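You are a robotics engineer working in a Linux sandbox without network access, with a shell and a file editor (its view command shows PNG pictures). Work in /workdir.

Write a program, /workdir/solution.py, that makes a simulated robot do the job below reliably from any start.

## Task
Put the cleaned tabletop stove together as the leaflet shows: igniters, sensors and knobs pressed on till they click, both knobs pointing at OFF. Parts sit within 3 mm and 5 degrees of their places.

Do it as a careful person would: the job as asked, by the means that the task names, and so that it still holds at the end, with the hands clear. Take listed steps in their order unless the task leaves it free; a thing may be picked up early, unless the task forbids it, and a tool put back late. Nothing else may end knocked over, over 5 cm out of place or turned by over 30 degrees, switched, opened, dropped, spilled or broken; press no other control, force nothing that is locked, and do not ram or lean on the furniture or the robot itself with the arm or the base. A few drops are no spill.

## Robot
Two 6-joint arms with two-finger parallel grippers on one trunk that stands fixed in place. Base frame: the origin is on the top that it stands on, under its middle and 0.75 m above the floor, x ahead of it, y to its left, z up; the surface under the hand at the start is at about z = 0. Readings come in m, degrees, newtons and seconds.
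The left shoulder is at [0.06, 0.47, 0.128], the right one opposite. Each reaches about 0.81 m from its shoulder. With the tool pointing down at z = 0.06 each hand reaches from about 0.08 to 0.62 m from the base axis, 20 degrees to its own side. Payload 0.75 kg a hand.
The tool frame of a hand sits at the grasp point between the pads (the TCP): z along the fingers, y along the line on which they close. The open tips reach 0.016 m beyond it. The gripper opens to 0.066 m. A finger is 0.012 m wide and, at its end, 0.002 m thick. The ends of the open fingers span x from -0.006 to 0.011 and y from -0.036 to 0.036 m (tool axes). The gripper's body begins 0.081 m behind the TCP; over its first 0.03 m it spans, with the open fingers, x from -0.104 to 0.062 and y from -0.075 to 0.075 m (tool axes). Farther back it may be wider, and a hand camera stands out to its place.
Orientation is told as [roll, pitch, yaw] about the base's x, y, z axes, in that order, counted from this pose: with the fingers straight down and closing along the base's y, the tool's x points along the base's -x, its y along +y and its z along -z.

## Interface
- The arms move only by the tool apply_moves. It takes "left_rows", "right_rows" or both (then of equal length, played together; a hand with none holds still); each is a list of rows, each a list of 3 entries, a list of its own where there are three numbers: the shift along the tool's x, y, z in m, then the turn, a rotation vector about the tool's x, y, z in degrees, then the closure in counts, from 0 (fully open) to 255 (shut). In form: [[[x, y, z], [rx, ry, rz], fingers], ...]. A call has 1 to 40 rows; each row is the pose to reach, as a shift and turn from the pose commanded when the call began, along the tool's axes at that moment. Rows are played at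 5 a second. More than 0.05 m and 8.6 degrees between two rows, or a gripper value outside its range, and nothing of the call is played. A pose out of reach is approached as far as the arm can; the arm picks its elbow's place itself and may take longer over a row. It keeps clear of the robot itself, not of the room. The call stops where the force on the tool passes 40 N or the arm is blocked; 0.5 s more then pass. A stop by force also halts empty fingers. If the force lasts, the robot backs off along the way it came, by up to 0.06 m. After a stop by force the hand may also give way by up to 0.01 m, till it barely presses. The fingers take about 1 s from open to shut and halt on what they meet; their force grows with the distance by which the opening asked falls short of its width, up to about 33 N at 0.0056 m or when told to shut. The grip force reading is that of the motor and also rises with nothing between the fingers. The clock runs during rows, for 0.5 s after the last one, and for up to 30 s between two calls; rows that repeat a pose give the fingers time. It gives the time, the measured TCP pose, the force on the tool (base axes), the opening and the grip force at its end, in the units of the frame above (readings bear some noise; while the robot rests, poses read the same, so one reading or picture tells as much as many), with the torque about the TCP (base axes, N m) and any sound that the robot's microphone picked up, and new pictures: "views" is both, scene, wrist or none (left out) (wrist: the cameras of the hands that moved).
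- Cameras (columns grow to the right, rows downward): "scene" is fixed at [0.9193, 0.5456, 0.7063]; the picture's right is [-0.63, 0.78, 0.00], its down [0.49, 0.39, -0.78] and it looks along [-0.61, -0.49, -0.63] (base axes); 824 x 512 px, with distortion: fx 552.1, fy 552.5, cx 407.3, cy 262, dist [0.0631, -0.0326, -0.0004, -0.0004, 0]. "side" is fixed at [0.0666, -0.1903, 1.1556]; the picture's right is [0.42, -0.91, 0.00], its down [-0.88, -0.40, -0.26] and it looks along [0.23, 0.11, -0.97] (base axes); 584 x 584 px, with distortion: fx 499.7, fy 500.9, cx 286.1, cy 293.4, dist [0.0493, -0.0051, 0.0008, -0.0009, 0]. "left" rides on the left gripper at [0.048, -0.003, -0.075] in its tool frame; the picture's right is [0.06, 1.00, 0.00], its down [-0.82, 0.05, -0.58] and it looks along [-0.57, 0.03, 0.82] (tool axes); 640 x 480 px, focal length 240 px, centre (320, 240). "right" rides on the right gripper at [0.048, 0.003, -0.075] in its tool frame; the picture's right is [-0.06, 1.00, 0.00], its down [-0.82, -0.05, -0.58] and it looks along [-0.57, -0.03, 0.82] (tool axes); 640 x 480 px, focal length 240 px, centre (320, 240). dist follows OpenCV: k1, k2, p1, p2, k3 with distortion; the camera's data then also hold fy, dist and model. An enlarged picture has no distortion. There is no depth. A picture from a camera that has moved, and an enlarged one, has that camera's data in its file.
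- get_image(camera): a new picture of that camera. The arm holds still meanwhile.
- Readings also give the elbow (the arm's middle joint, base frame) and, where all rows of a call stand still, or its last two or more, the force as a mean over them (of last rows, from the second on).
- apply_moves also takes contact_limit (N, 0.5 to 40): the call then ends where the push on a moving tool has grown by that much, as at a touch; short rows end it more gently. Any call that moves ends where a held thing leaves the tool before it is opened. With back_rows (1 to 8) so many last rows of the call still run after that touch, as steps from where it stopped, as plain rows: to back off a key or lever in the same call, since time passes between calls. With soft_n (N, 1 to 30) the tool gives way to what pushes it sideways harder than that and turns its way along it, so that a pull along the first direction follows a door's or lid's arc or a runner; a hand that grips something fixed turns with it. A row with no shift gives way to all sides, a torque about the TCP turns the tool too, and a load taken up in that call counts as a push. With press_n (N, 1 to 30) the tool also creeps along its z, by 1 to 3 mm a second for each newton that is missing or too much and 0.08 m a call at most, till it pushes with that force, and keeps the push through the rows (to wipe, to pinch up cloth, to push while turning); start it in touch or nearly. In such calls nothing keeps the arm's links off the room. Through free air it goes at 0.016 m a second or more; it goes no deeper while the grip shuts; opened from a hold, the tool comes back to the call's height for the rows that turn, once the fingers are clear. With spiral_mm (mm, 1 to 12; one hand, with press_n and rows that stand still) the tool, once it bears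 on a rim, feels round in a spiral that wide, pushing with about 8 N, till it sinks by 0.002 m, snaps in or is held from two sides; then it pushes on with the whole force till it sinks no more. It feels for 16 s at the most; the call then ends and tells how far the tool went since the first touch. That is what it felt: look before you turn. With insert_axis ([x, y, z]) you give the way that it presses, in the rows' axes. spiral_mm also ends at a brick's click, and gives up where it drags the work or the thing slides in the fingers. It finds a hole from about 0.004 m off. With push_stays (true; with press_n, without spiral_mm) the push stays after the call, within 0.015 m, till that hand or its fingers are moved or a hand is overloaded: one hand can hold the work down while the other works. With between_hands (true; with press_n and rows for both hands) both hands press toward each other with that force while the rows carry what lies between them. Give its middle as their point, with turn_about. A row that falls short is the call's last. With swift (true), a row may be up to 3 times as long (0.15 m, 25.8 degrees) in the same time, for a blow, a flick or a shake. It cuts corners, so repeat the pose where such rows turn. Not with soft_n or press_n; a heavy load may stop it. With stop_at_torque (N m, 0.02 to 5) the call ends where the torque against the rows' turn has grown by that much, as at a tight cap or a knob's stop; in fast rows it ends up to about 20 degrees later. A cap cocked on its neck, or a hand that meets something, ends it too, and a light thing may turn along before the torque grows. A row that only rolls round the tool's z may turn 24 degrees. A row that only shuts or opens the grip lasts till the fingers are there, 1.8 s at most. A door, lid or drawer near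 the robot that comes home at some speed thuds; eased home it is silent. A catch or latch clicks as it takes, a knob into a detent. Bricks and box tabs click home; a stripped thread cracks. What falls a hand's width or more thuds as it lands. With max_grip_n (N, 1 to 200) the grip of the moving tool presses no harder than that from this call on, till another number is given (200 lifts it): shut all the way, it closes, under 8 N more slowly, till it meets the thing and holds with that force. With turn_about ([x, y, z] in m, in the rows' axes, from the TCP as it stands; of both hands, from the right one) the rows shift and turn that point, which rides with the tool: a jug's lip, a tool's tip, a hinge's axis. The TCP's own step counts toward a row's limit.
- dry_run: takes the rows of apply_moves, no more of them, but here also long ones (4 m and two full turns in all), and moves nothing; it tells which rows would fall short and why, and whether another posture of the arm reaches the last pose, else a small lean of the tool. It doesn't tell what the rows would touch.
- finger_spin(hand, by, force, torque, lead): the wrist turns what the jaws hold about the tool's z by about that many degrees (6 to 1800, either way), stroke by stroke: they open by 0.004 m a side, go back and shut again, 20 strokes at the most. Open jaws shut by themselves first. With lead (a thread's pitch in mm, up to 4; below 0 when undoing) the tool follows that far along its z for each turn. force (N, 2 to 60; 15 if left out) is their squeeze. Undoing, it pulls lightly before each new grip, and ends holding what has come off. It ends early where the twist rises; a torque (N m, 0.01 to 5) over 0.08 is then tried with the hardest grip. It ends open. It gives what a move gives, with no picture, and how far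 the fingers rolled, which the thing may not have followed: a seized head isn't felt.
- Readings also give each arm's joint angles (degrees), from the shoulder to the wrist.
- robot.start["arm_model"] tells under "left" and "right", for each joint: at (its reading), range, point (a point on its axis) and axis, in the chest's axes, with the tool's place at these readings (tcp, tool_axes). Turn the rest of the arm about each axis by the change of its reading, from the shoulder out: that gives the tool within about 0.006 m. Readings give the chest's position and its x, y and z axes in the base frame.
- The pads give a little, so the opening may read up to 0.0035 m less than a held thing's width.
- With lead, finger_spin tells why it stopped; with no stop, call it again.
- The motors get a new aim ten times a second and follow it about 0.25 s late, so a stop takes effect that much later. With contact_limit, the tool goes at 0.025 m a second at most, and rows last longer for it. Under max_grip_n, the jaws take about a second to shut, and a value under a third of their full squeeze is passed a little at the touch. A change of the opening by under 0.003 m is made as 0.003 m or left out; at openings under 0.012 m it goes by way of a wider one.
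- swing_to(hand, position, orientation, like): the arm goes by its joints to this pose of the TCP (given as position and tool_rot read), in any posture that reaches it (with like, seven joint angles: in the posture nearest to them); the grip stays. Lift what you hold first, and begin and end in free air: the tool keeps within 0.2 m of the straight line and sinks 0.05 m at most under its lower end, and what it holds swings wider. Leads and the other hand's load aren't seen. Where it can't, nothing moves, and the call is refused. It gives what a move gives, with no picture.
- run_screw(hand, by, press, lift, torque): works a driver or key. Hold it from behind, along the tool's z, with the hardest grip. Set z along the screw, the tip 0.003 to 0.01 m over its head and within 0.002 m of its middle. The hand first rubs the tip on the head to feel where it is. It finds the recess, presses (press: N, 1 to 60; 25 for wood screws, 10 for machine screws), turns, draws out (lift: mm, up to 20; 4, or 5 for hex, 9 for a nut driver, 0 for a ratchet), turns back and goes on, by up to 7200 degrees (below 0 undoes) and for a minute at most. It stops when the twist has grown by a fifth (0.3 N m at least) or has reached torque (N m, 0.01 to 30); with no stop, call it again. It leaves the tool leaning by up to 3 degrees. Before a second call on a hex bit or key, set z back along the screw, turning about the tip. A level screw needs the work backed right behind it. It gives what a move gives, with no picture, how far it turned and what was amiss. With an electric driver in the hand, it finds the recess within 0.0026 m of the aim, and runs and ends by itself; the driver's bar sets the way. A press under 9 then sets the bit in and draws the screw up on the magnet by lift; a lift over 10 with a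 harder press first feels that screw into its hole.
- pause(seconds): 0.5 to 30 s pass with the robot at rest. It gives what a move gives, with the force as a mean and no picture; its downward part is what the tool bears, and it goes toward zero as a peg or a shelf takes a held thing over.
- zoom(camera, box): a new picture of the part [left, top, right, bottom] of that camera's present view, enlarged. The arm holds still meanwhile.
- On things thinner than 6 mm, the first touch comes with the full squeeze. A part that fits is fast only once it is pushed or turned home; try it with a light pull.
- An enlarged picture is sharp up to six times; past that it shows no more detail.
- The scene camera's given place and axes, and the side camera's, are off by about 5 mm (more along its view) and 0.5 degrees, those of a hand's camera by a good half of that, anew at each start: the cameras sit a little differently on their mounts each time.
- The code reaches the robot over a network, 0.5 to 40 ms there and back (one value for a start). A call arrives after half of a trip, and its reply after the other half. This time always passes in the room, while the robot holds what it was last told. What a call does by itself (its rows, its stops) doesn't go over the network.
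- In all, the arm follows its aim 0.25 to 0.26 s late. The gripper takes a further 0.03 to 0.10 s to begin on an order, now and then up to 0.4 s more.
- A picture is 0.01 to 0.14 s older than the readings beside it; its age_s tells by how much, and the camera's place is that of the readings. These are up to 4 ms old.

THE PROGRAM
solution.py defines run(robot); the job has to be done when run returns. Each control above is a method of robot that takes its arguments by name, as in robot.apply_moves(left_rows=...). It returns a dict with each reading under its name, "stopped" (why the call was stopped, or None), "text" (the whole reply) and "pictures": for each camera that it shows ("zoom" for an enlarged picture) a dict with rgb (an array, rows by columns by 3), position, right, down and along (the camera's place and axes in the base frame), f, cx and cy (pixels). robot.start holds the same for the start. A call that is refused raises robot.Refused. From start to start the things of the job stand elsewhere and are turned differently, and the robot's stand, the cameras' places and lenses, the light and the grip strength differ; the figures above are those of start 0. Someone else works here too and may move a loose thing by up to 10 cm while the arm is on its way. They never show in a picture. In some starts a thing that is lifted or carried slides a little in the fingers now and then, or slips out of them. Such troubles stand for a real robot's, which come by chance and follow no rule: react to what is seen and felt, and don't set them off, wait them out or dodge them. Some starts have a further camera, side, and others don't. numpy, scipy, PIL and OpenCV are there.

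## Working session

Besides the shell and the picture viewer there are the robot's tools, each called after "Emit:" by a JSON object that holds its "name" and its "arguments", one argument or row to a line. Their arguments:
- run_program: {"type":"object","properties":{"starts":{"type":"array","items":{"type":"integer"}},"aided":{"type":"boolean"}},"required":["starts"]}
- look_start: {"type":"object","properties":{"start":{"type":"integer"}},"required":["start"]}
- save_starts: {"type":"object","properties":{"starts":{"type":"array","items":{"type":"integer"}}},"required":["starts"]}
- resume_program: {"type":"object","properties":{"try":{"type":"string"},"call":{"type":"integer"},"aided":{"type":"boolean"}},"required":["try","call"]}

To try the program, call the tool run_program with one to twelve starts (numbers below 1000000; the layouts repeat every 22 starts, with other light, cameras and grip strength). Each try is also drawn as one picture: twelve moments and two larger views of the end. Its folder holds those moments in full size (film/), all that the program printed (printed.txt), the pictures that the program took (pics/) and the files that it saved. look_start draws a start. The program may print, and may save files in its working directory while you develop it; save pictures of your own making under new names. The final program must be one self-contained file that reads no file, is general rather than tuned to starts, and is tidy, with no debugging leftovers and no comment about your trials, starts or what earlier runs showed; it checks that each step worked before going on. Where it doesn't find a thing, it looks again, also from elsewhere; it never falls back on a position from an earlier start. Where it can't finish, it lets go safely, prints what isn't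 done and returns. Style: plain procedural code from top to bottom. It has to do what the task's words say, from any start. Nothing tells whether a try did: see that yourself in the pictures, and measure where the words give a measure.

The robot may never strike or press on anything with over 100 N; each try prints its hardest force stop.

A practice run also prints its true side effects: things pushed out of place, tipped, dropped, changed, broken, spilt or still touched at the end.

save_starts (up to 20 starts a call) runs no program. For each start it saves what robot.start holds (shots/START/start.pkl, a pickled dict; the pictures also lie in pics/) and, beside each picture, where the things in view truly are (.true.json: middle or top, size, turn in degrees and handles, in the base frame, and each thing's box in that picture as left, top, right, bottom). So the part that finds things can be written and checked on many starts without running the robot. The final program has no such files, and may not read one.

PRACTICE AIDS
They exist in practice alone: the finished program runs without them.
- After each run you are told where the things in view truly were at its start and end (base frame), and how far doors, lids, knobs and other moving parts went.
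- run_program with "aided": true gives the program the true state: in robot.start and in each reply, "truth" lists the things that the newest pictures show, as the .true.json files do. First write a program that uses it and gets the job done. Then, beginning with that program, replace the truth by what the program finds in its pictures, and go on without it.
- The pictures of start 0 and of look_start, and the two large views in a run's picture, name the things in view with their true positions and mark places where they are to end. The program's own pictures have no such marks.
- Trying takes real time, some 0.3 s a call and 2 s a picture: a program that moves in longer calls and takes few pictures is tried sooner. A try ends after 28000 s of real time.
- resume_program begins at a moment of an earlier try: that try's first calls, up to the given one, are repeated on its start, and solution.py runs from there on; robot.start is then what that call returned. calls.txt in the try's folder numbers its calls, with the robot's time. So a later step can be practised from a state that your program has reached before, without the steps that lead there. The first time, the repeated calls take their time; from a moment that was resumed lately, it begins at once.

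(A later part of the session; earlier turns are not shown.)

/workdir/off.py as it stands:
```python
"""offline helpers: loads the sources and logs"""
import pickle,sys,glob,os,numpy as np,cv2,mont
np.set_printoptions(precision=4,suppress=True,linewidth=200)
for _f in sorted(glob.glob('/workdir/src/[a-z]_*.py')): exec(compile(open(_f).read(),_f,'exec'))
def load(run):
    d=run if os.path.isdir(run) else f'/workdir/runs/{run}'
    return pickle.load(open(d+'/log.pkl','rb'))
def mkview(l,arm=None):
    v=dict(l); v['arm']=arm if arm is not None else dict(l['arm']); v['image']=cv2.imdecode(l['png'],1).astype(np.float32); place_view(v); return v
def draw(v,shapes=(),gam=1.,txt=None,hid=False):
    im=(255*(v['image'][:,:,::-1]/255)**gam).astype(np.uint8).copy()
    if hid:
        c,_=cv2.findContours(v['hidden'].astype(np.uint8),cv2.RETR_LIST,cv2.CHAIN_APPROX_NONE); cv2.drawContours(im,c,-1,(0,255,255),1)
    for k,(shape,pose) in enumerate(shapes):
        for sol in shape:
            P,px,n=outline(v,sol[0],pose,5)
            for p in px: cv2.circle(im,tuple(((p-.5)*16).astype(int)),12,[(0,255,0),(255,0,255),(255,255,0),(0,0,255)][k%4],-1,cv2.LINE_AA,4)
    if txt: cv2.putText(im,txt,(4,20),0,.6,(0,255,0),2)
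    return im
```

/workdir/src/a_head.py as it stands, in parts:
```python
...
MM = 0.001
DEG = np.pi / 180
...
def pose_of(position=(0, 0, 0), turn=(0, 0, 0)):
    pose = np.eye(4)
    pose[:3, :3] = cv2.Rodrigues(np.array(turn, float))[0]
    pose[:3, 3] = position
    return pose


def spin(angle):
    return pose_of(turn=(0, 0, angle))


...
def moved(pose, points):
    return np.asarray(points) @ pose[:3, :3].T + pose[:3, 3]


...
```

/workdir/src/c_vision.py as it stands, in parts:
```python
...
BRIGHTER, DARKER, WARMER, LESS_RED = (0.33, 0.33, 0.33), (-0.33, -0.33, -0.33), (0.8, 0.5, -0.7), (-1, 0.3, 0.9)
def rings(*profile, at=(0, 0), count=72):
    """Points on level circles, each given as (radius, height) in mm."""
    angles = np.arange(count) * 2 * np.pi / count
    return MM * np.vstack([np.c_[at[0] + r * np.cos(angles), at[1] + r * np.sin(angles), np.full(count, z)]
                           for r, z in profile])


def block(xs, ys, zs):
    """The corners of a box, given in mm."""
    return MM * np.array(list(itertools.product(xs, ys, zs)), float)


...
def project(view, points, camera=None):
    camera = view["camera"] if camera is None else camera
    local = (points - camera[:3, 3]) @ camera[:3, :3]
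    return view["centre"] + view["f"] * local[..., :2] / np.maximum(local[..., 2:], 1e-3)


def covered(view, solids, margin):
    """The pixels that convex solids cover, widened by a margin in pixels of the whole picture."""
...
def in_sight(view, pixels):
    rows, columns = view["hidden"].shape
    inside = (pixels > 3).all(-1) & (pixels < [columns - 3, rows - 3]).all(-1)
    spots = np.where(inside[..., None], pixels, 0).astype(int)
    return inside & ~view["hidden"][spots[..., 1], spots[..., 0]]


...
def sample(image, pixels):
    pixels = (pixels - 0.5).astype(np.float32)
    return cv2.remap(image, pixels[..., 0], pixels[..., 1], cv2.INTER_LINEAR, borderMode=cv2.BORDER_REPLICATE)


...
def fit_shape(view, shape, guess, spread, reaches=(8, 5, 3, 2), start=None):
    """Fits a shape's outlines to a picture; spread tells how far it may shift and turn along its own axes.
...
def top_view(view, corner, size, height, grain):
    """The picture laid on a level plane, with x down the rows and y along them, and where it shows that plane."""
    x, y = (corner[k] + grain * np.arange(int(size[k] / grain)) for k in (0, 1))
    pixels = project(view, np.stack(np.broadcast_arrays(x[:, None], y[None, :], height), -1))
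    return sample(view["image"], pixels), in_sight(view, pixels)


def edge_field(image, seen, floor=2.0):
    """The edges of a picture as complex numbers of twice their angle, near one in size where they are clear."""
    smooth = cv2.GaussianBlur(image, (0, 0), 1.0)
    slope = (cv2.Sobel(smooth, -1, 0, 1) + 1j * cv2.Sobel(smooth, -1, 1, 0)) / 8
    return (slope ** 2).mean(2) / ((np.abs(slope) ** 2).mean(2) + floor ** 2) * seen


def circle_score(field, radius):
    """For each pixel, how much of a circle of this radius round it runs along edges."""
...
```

View /workdir/tmp/a.png

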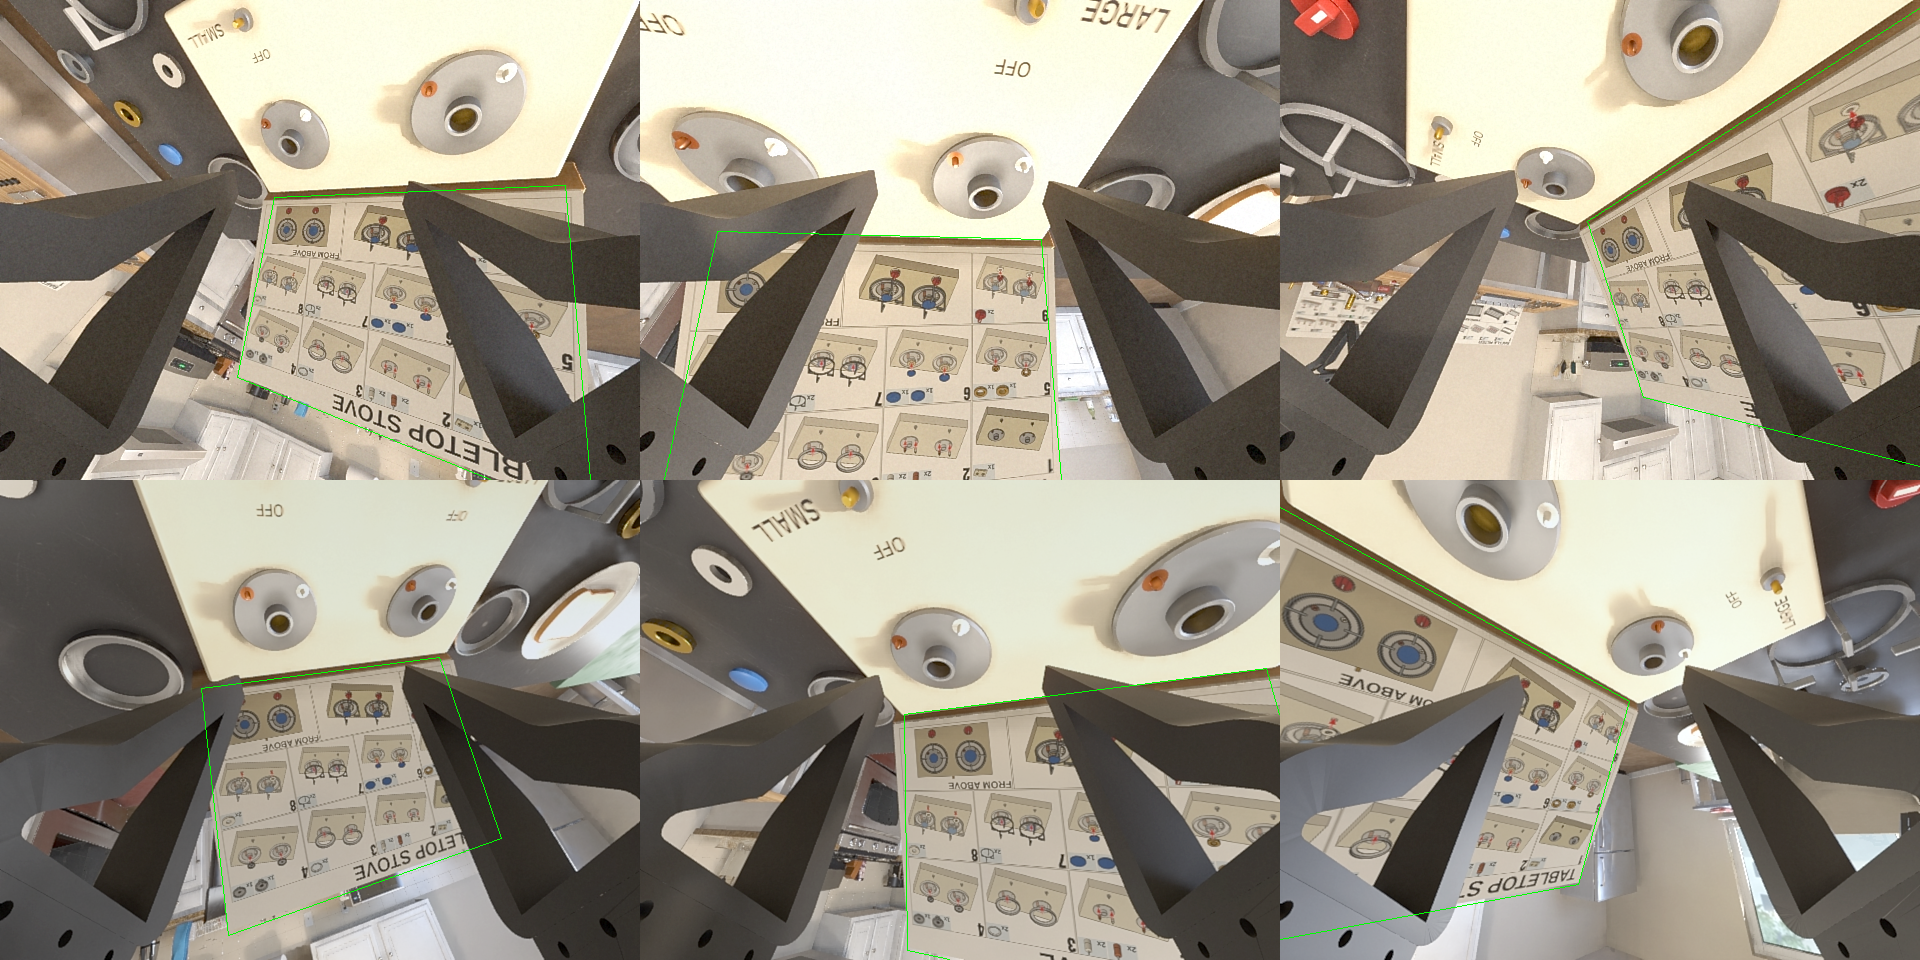

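```bash
cd /workdir && python3 - <<'E'
import pickle
L=pickle.load(open('runs/014_start0/log.pkl','rb')); print(L['moves'][5]['reply'])
E
cat > src/f_parts.py <<'E'
# ---------------------------------------------------------------- the parts

LESS_YELLOW, LESS_BLUE, LESS_WHITE = (-0.5, -0.3, 0.8), (1, 0, -1), (0, -0.5, -0.5)
PAN_BARS = [moved(spin(k * np.pi / 2), block((36.2, 72.5), (-2.7, 2.7), (67,))) for k in range(4)]


def kind(colour, face, rim, shape, height, **more):
    """A kind of part, in its own frame (origin under its middle) and in mm.

    face is a circle (radius, height) that shows its colour, and rim the circle that it is first found by.
    """
    return dict(dict(colour=colour, face=face, rim=rim, shape=shape, hole=0, mark=None, clicks=False,
                     solids=[rings((rim[0], 0), (rim[0], height), count=24)]), **more)


def circles(*edges):
    return [(rings((radius, height)), change) for radius, height, change in edges]


def plug(colour):
    shape = circles((6.1, 24, None)) + [(rings((6.1, 0), (6.1, 24), (1.2, 34), count=36), None)]
    return kind(colour, (4.3, 25.5), (6.1, 24), shape, 34, clicks=True, entry=10, grips=[(0, 0, 12, 0, 11.2, 23)])


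def burner_base(r):
    shape = circles((r - 0.3, 28, None), (r - 4, 28, None), (7, 21.7, BRIGHTER))
    return kind("grey", (r - 2, 28), (r - 0.3, 28), shape, 28, entry=17, grips=[(0, 0, 22.5, 0, 2 * r - 1.3, 66)])


def flame_ring(r):
    shape = circles((r - 0.3, 16, LESS_YELLOW)) + circles((r - 11.1, 15.5, WARMER))
    return kind("yellow", (r - 5, 16), (r - 0.3, 16), shape, 16, entry=5.5, grips=[(0, 0, 9, 0, 2 * r - 1.3, 66)])


def burner_cap(r):
    shape = [(rings((r + 0.6, 5), (r + 0.6, 11.1), (0.7 * r, 13)), LESS_BLUE)]
    return kind("blue", (r / 2, 13), (r + 0.6, 9), shape, 14, entry=5, grips=[(0, 0, 6, 0, 2 * r - 0.9, 66)])


# A grip is (x, y, z of the fingers' ends, yaw in degrees, gap when held, gap to come with).
# entry is the height over its seat at which a part first meets what guides it. mark gives a part's turn:
# the radius and height of the circle on which bright features lie, and how many there are.
KINDS = {
    "plate": kind("grey", (92, 18), (100, 20), circles((100, 20, DARKER)), 26),
    "pan support": kind("grey", (70, 10.2), (72.8, 10.2), circles((72.8, 10.2, None), (66.8, 10.2, None))
                        + [(bar, None) for bar in PAN_BARS], 67, hole=66.8, mark=(50, 67, 4), entry=15,
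                        solids=[rings((73, 0), (73, 10), count=24)] + PAN_BARS, grips=[(-48, 0, 54, 180, 5.4, 24)]),
    "drip ring": kind("grey", (52, 3), (65.1, 15), circles((65.1, 15, None), (46.7, 3, None)), 15, hole=46.7, entry=4.8,
                      grips=[(0, y, 6.5, 0, 2.2, 15) for y in (-63.7, 63.7)]),
    "large burner cap": burner_cap(28), "small burner cap": burner_cap(22),
    "large flame ring": flame_ring(28), "small flame ring": flame_ring(22),
    "large burner base": burner_base(28), "small burner base": burner_base(22),
    "knob": kind("red", (13, 12), (18, 11), [(rings((18, 0), (18, 11.7)), LESS_RED),
                                             (block((1.9, 15.6), (-1.7, 1.7), (25,)), LESS_WHITE)], 25,
                 mark=(9, 25, 1), clicks=True, entry=12, grips=[(0, 0, 15.5, yaw, 8.6, 22) for yaw in (0, 180)]),
    "bezel": kind("grey", (15, 8), (21, 8), circles((21, 8, None), (8.5, 8, None)), 8, entry=8,
                  grips=[(0, 0, 3.5, 0, 40.7, 55)]),
    "flame sensor": plug("copper"), "igniter": plug("grey"),
}


def colour_of(view, points):
    """The name of the colour that the picture shows at these points, and its brightness."""
    pixels = project(view, points)
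    pixels = pixels[in_sight(view, pixels)]
    if len(pixels) < 5:
        return None, 0
    colour = np.median(sample(view["image"], pixels[None])[0], axis=0)
    hue, saturation, value = cv2.cvtColor(colour[None, None] / np.float32(255), cv2.COLOR_RGB2HSV)[0, 0]
    if 190 < hue < 250 and saturation > 0.28:
        return "blue", value
    if saturation < 0.36:
        return "grey", value
    return ("red" if not 13 < hue < 300 else "copper" if hue < 33 else "yellow"), value


def turned_to_mark(view, mark, pose):
    radius, height, count = mark
    brightness = sample(view["image"], project(view, moved(pose, rings((radius, height), count=180)))[None])[0, :, 1]
    folded = gaussian_filter1d(brightness.reshape(count, -1).mean(0), 1.5, mode="wrap")
    return pose @ spin(np.argmax(folded) * 2 * DEG)


def fit_standing(view, name, guess, slack):
    """Fits a part that stands upright within about slack of the guess; the share is zero if its colour is wrong."""
    part = KINDS[name]
    scale = view["f"] / np.linalg.norm(guess[:3, 3] - view["camera"][:3, 3])
    reaches = np.geomspace(max(slack * scale, 3), 2, 4)
    spread = [slack, slack, 0.5 * MM, 0.2 * DEG, 0.2 * DEG, 4 * DEG if part["mark"] else 1e-6]
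    pose, share = fit_shape(view, part["shape"], guess, spread, reaches)
    colour, brightness = colour_of(view, moved(pose, rings(part["face"])))
    around = colour_of(view, moved(pose, rings((part["rim"][0] + 5, part["rim"][1]))))[1]
    return pose, share * (colour == part["colour"] and (colour != "grey" or brightness > 1.08 * around))


def detect(view, name):
    """The best fit of a part of this kind among the circles that a picture shows on the table."""
    part, grain = KINDS[name], 1.5 * MM
    corner = view["camera"][:2, 3] - 0.36
    image, seen = top_view(view, corner, (0.72, 0.72), part["rim"][1] * MM, grain)
    score = circle_score(edge_field(image, seen), part["rim"][0] * MM / grain)
    peaks = np.argwhere((score == cv2.dilate(score, np.ones((7, 7)))) & (score > 0.2))
    fits = []
    for peak in sorted(peaks, key=lambda peak: -score[tuple(peak)])[:8]:
        guess = pose_of((*(corner + peak * grain), 0))
        fits.append(fit_standing(view, name, turned_to_mark(view, part["mark"], guess) if part["mark"] else guess, 3 * MM))
    return sorted(fits, key=lambda fit: -fit[1])
E
cat > tmp/det.py <<'E'
import sys,time; sys.path.insert(0,'/workdir')
from off import *
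NM={'stove knob':'knob','knob bezel':'bezel'}
for r in sys.argv[1:]:
    L=load(r); st=L['stove']; T=[(NM.get(p['name'],p['name']),np.array(p['centre'])) for p in L['truth0']]
    for i,l in enumerate(L['views']):
        if l['tag']!='survey': continue
        v=mkview(l); t=time.time(); out=[]
        v['hidden']|=covered(v,[moved(st,block((-147,88),(-185,185),(-58,0))),moved(st,np.vstack([block((110,330),(-215,215),(-58,-30)),block((259,),(-215,215),(260,))]))],2)
        for n in KINDS:
            for pose,sh in detect(v,n)[:3]:
                if sh<.4: break
                d,m=min((np.linalg.norm(c[:2]-pose[:2,3]),m) for m,c in T)
                out.append('%s %.2f%s'%(n,sh,'' if d<.012 and m==n else ' **(%s %.0f; %.2f %.2f)'%(m,d*1e3,*pose[:2,3])))
        print(r,i,'%.1fs'%(time.time()-t),'; '.join(out))
E
python3 tmp/det.py 014_start0 014_start17 014_start11
```

```text
{'stopped': None, 'clock': 13.0, 'left_position': [0.3506, 0.0074, 0.2445], 'left_tool_rot': [-14.1, 7.7, 60.4], 'left_contact_force': [-0.4, 1.4, -0.2], 'left_mean force': [-1.26, 2.15, -0.35], 'left_torque': [0.12, 0.02, -0.05], 'left_finger_gap': 0.0659, 'left_gripper_force': 0.0, 'left_joint angles': [57.9, 30.0, 0.0, 44.8, 0.0, 89.1, 119.2], 'left_elbow': [0.1671, 0.2991, 0.3579], 'right_position': [0.2652, -0.4997, 0.2373], 'right_tool_rot': [0.0, 0.3, 0.2], 'right_contact_force': [0.9, -0.6, 1.1], 'right_mean force': [1.23, 0.04, 0.82], 'right_torque': [0.02, 0.04, -0.02], 'right_finger_gap': 0.0659, 'right_gripper_force': 0.0, 'right_joint angles': [-8.2, -28.6, 0.0, 115.4, 0.0, 93.5, -8.4], 'right_elbow': [-0.03, -0.4571, 0.4199], "left joints allow a turn about the tool's z of": [290.0, -50.0], 'chest position': [0.0002, 0.0001, 0.1281], 'chest axes': [[1.0, 0.0, 0.0], [0.0, 1.0, 0.0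], [0.0, 0.0, 1.0]]}
014_start0 14 1.1s small burner base 0.41 **(bezel 5; 0.13 0.07); knob 0.97; knob 0.91 **(igniter 77; 0.21 -0.15); bezel 1.00; bezel 0.47 **(bezel 210; -0.06 -0.03); flame sensor 0.62 **(igniter 34; 0.18 -0.04); flame sensor 0.47; igniter 0.97; igniter 0.94; igniter 0.41 **(bezel 183; -0.04 -0.02)
014_start0 15 1.1s pan support 0.87; drip ring 0.99; knob 0.91; knob 0.50 **(igniter 68; 0.22 -0.13); bezel 0.40; flame sensor 0.84 **(igniter 34; 0.18 -0.04); flame sensor 0.75 **(flame sensor 13; 0.20 0.02); flame sensor 0.72 **(flame sensor 40; 0.19 -0.03); igniter 0.88; igniter 0.84; igniter 0.50 **(igniter 16; 0.19 -0.06)
014_start0 16 1.1s plate 1.00 **(large flame ring 171; 0.51 0.45); pan support 0.87; drip ring 1.00; large flame ring 1.00; large burner base 0.97; small burner base 0.60 **(bezel 16; 0.13 0.08); small burner base 0.41 **(large burner base 9; 0.25 0.39); knob 0.97; bezel 0.57; flame sensor 0.69; flame sensor 0.59 **(flame sensor 18; 0.19 0.03); igniter 0.72 **(pan support 47; 0.22 0.22); igniter 0.53 **(pan support 93; 0.27 0.15)
014_start0 17 1.2s plate 1.00 **(large flame ring 172; 0.51 0.45); plate 1.00 **(large flame ring 172; 0.51 0.45); pan support 0.80; drip ring 1.00; large burner cap 0.90; large flame ring 1.00; large burner base 0.88; small burner base 0.40 **(large burner base 12; 0.25 0.38); bezel 0.44 **(large burner base 11; 0.25 0.38); igniter 0.69 **(pan support 79; 0.34 0.21); igniter 0.59 **(pan support 53; 0.31 0.21); igniter 0.56 **(pan support 71; 0.27 0.17)
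014_start0 44 1.1s pan support 0.84; drip ring 0.41 **(pan support 16; 0.27 0.22); small burner base 0.63 **(bezel 10; 0.13 0.06); knob 1.00 **(igniter 78; 0.22 -0.15); knob 0.88; bezel 0.94; flame sensor 0.97; flame sensor 0.84 **(igniter 34; 0.18 -0.04); igniter 1.00; igniter 0.94; igniter 0.66 **(pan support 36; 0.28 0.21)
014_start0 45 1.2s pan support 0.93; drip ring 1.00; small burner base 0.54 **(bezel 22; 0.13 0.05); small burner base 0.44 **(bezel 4; 0.32 -0.34); knob 0.74 **(igniter 76; 0.21 -0.14); bezel 1.00; flame sensor 0.81 **(igniter 21; 0.18 -0.05); flame sensor 0.75 **(igniter 33; 0.18 -0.04); flame sensor 0.75; igniter 1.00; igniter 0.97
014_start0 46 1.2s pan support 0.91; drip ring 0.87; small burner cap 0.70; small flame ring 1.00; small burner base 0.98; small burner base 0.58 **(bezel 8; 0.32 -0.34); knob 0.78 **(igniter 75; 0.21 -0.14); bezel 1.00; bezel 0.57 **(small burner base 3; 0.27 -0.49); igniter 0.56 **(igniter 72; 0.22 -0.14)
014_start0 47 1.1s pan support 0.57; drip ring 0.87; drip ring 0.87; small burner cap 0.70; small flame ring 1.00; small burner base 0.85; small burner base 0.66 **(bezel 12; 0.32 -0.35); bezel 1.00; bezel 0.54 **(small burner base 5; 0.27 -0.49); igniter 0.69 **(pan support 102; 0.20 -0.25); igniter 0.56 **(pan support 38; 0.24 -0.33)
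014_start17 14 1.1s small burner base 0.50 **(bezel 13; 0.08 -0.13); small burner base 0.43 **(igniter 67; 0.19 -0.11); knob 0.97; knob 0.97 **(igniter 77; 0.19 -0.12); bezel 0.47; flame sensor 0.81 **(igniter 62; 0.14 -0.09); flame sensor 0.78 **(igniter 52; 0.15 -0.08); flame sensor 0.62; igniter 1.00; igniter 0.94; igniter 0.47 **(flame sensor 132; -0.01 -0.01)
014_start17 15 1.1s pan support 0.94; drip ring 1.00; drip ring 0.43 **(flame sensor 117; 0.01 -0.01); large burner base 0.89; small burner base 0.59 **(bezel 8; 0.13 0.15); knob 0.93; knob 0.59 **(igniter 78; 0.19 -0.12); bezel 1.00; flame sensor 0.67 **(igniter 61; 0.14 -0.09); igniter 0.97; igniter 0.94; igniter 0.78 **(igniter 78; 0.20 -0.12)
014_start17 16 1.2s plate 1.00 **(large flame ring 193; 0.45 0.45); pan support 0.95; drip ring 1.00; large flame ring 1.00; large burner base 0.85; knob 0.94; bezel 0.41 **(large burner base 20; 0.09 0.24); igniter 0.69 **(pan support 51; 0.20 0.22); igniter 0.62 **(pan support 66; 0.18 0.23); igniter 0.62 **(igniter 19; 0.19 0.02)
014_start17 17 1.1s plate 1.00 **(large flame ring 193; 0.45 0.45); pan support 0.88; drip ring 1.00; large burner cap 0.93; large flame ring 1.00; igniter 0.56 **(pan support 15; 0.24 0.25); igniter 0.50 **(drip ring 53; 0.36 0.27)
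014_start17 36 1.1s pan support 0.74; small burner base 0.67 **(bezel 11; 0.12 0.13); small burner base 0.50 **(bezel 2; 0.08 -0.14); knob 1.00 **(igniter 77; 0.19 -0.12); knob 0.97; bezel 1.00; bezel 1.00; flame sensor 0.97; flame sensor 0.47 **(igniter 62; 0.14 -0.09); igniter 1.00; igniter 0.91; igniter 0.53 **(flame sensor 137; -0.01 0.02)
014_start17 37 1.0s pan support 0.83; drip ring 1.00; drip ring 0.45 **(drip ring 23; 0.44 -0.35); small burner base 0.55 **(bezel 8; 0.08 -0.15); knob 0.90 **(igniter 78; 0.19 -0.12); knob 0.44 **(knob 13; 0.19 0.04); bezel 0.97; igniter 1.00; igniter 1.00; igniter 0.75 **(igniter 13; 0.19 -0.06)
014_start17 38 1.1s pan support 0.94; drip ring 0.97; small burner cap 0.70; small flame ring 1.00; small burner base 1.00; knob 0.72 **(igniter 77; 0.19 -0.12); knob 0.41 **(igniter 84; 0.19 -0.13); bezel 0.53 **(small burner base 10; 0.26 -0.51); igniter 0.78 **(small burner cap 8; 0.48 -0.46)
014_start17 39 1.1s pan support 0.89; drip ring 1.00; small burner cap 0.67; small flame ring 1.00; small burner base 0.85; bezel 0.56 **(small burner base 13; 0.25 -0.51); flame sensor 0.56 **(small flame ring 104; 0.42 -0.56); flame sensor 0.44 **(small burner base 89; 0.19 -0.56); igniter 0.88 **(small burner cap 8; 0.48 -0.47); igniter 0.44 **(drip ring 69; 0.40 -0.38)
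014_start11 14 1.1s small burner base 0.61 **(bezel 12; 0.23 -0.18); knob 0.94; knob 0.82 **(flame sensor 78; 0.18 -0.11); bezel 0.88; bezel 0.63; flame sensor 0.84; flame sensor 0.81 **(igniter 57; 0.23 -0.10); igniter 0.97; igniter 0.84
014_start11 15 1.1s pan support 0.89; drip ring 0.95; drip ring 0.56; small burner base 0.58 **(bezel 7; 0.21 0.11); knob 0.82; knob 0.69 **(flame sensor 77; 0.18 -0.11); knob 0.44 **(flame sensor 67; 0.18 -0.10); bezel 0.82; flame sensor 0.84 **(igniter 68; 0.23 -0.11); flame sensor 0.75 **(igniter 50; 0.24 -0.10); flame sensor 0.75 **(flame sensor 16; 0.18 -0.02); igniter 0.84; igniter 0.59 **(igniter 12; 0.22 -0.03)
014_start11 16 1.1s plate 1.00 **(large burner cap 153; 0.50 0.45); pan support 0.85; drip ring 1.00; drip ring 0.95; large flame ring 1.00; large burner base 1.00; small burner base 0.49 **(bezel 15; 0.21 0.12); knob 0.47; bezel 0.56; bezel 0.43 **(large burner base 10; 0.25 0.41); igniter 0.66 **(pan support 42; 0.31 0.24); igniter 0.59 **(pan support 52; 0.22 0.23); igniter 0.47 **(large flame ring 5; 0.35 0.37)
014_start11 17 1.1s plate 1.00 **(large burner cap 152; 0.50 0.45); pan support 0.79; pan support 0.41 **(drip ring 6; 0.46 0.25); drip ring 1.00; large burner cap 0.93; large flame ring 1.00; large burner base 0.89; igniter 0.66 **(pan support 68; 0.34 0.22); igniter 0.62 **(pan support 23; 0.26 0.26); igniter 0.59 **(pan support 43; 0.31 0.22)
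014_start11 44 1.0s pan support 0.80; drip ring 0.44 **(pan support 12; 0.27 0.23); small burner base 0.64 **(bezel 7; 0.20 0.10); knob 1.00 **(flame sensor 76; 0.18 -0.11); knob 0.91; bezel 1.00; flame sensor 0.84 **(bezel 7; 0.20 0.10); flame sensor 0.75; flame sensor 0.72 **(igniter 66; 0.23 -0.11); igniter 0.94; igniter 0.91; igniter 0.53 **(flame sensor 184; -0.01 0.02)
014_start11 45 1.0s pan support 0.85; drip ring 1.00; small burner base 0.93; small burner base 0.60 **(bezel 6; 0.24 -0.19); knob 0.91; knob 0.83 **(flame sensor 75; 0.18 -0.11); bezel 1.00; bezel 0.53 **(small burner base 3; 0.13 -0.34); flame sensor 0.97 **(igniter 65; 0.23 -0.11); flame sensor 0.72 **(bezel 67; 0.24 -0.12); flame sensor 0.69; igniter 1.00; igniter 0.97
014_start11 46 1.1s pan support 0.96; drip ring 0.97; small burner cap 0.70; small flame ring 1.00; small burner base 0.86; small burner base 0.67 **(bezel 10; 0.24 -0.20); knob 0.75 **(flame sensor 72; 0.18 -0.11); knob 0.44 **(flame sensor 82; 0.18 -0.12); bezel 1.00; bezel 0.64 **(small burner base 7; 0.13 -0.33); flame sensor 0.91 **(igniter 65; 0.23 -0.11); flame sensor 0.88 **(bezel 10; 0.24 -0.20); igniter 0.66 **(small burner cap 21; 0.47 -0.46)
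014_start11 47 1.1s pan support 0.94; drip ring 1.00; small burner cap 0.70; small flame ring 1.00; flame sensor 0.59 **(small flame ring 10; 0.34 -0.47); flame sensor 0.53 **(small flame ring 135; 0.22 -0.55); igniter 0.81 **(small burner cap 16; 0.48 -0.47); igniter 0.53 **(small burner base 248; 0.06 -0.58); igniter 0.47 **(drip ring 58; 0.48 -0.27)
```

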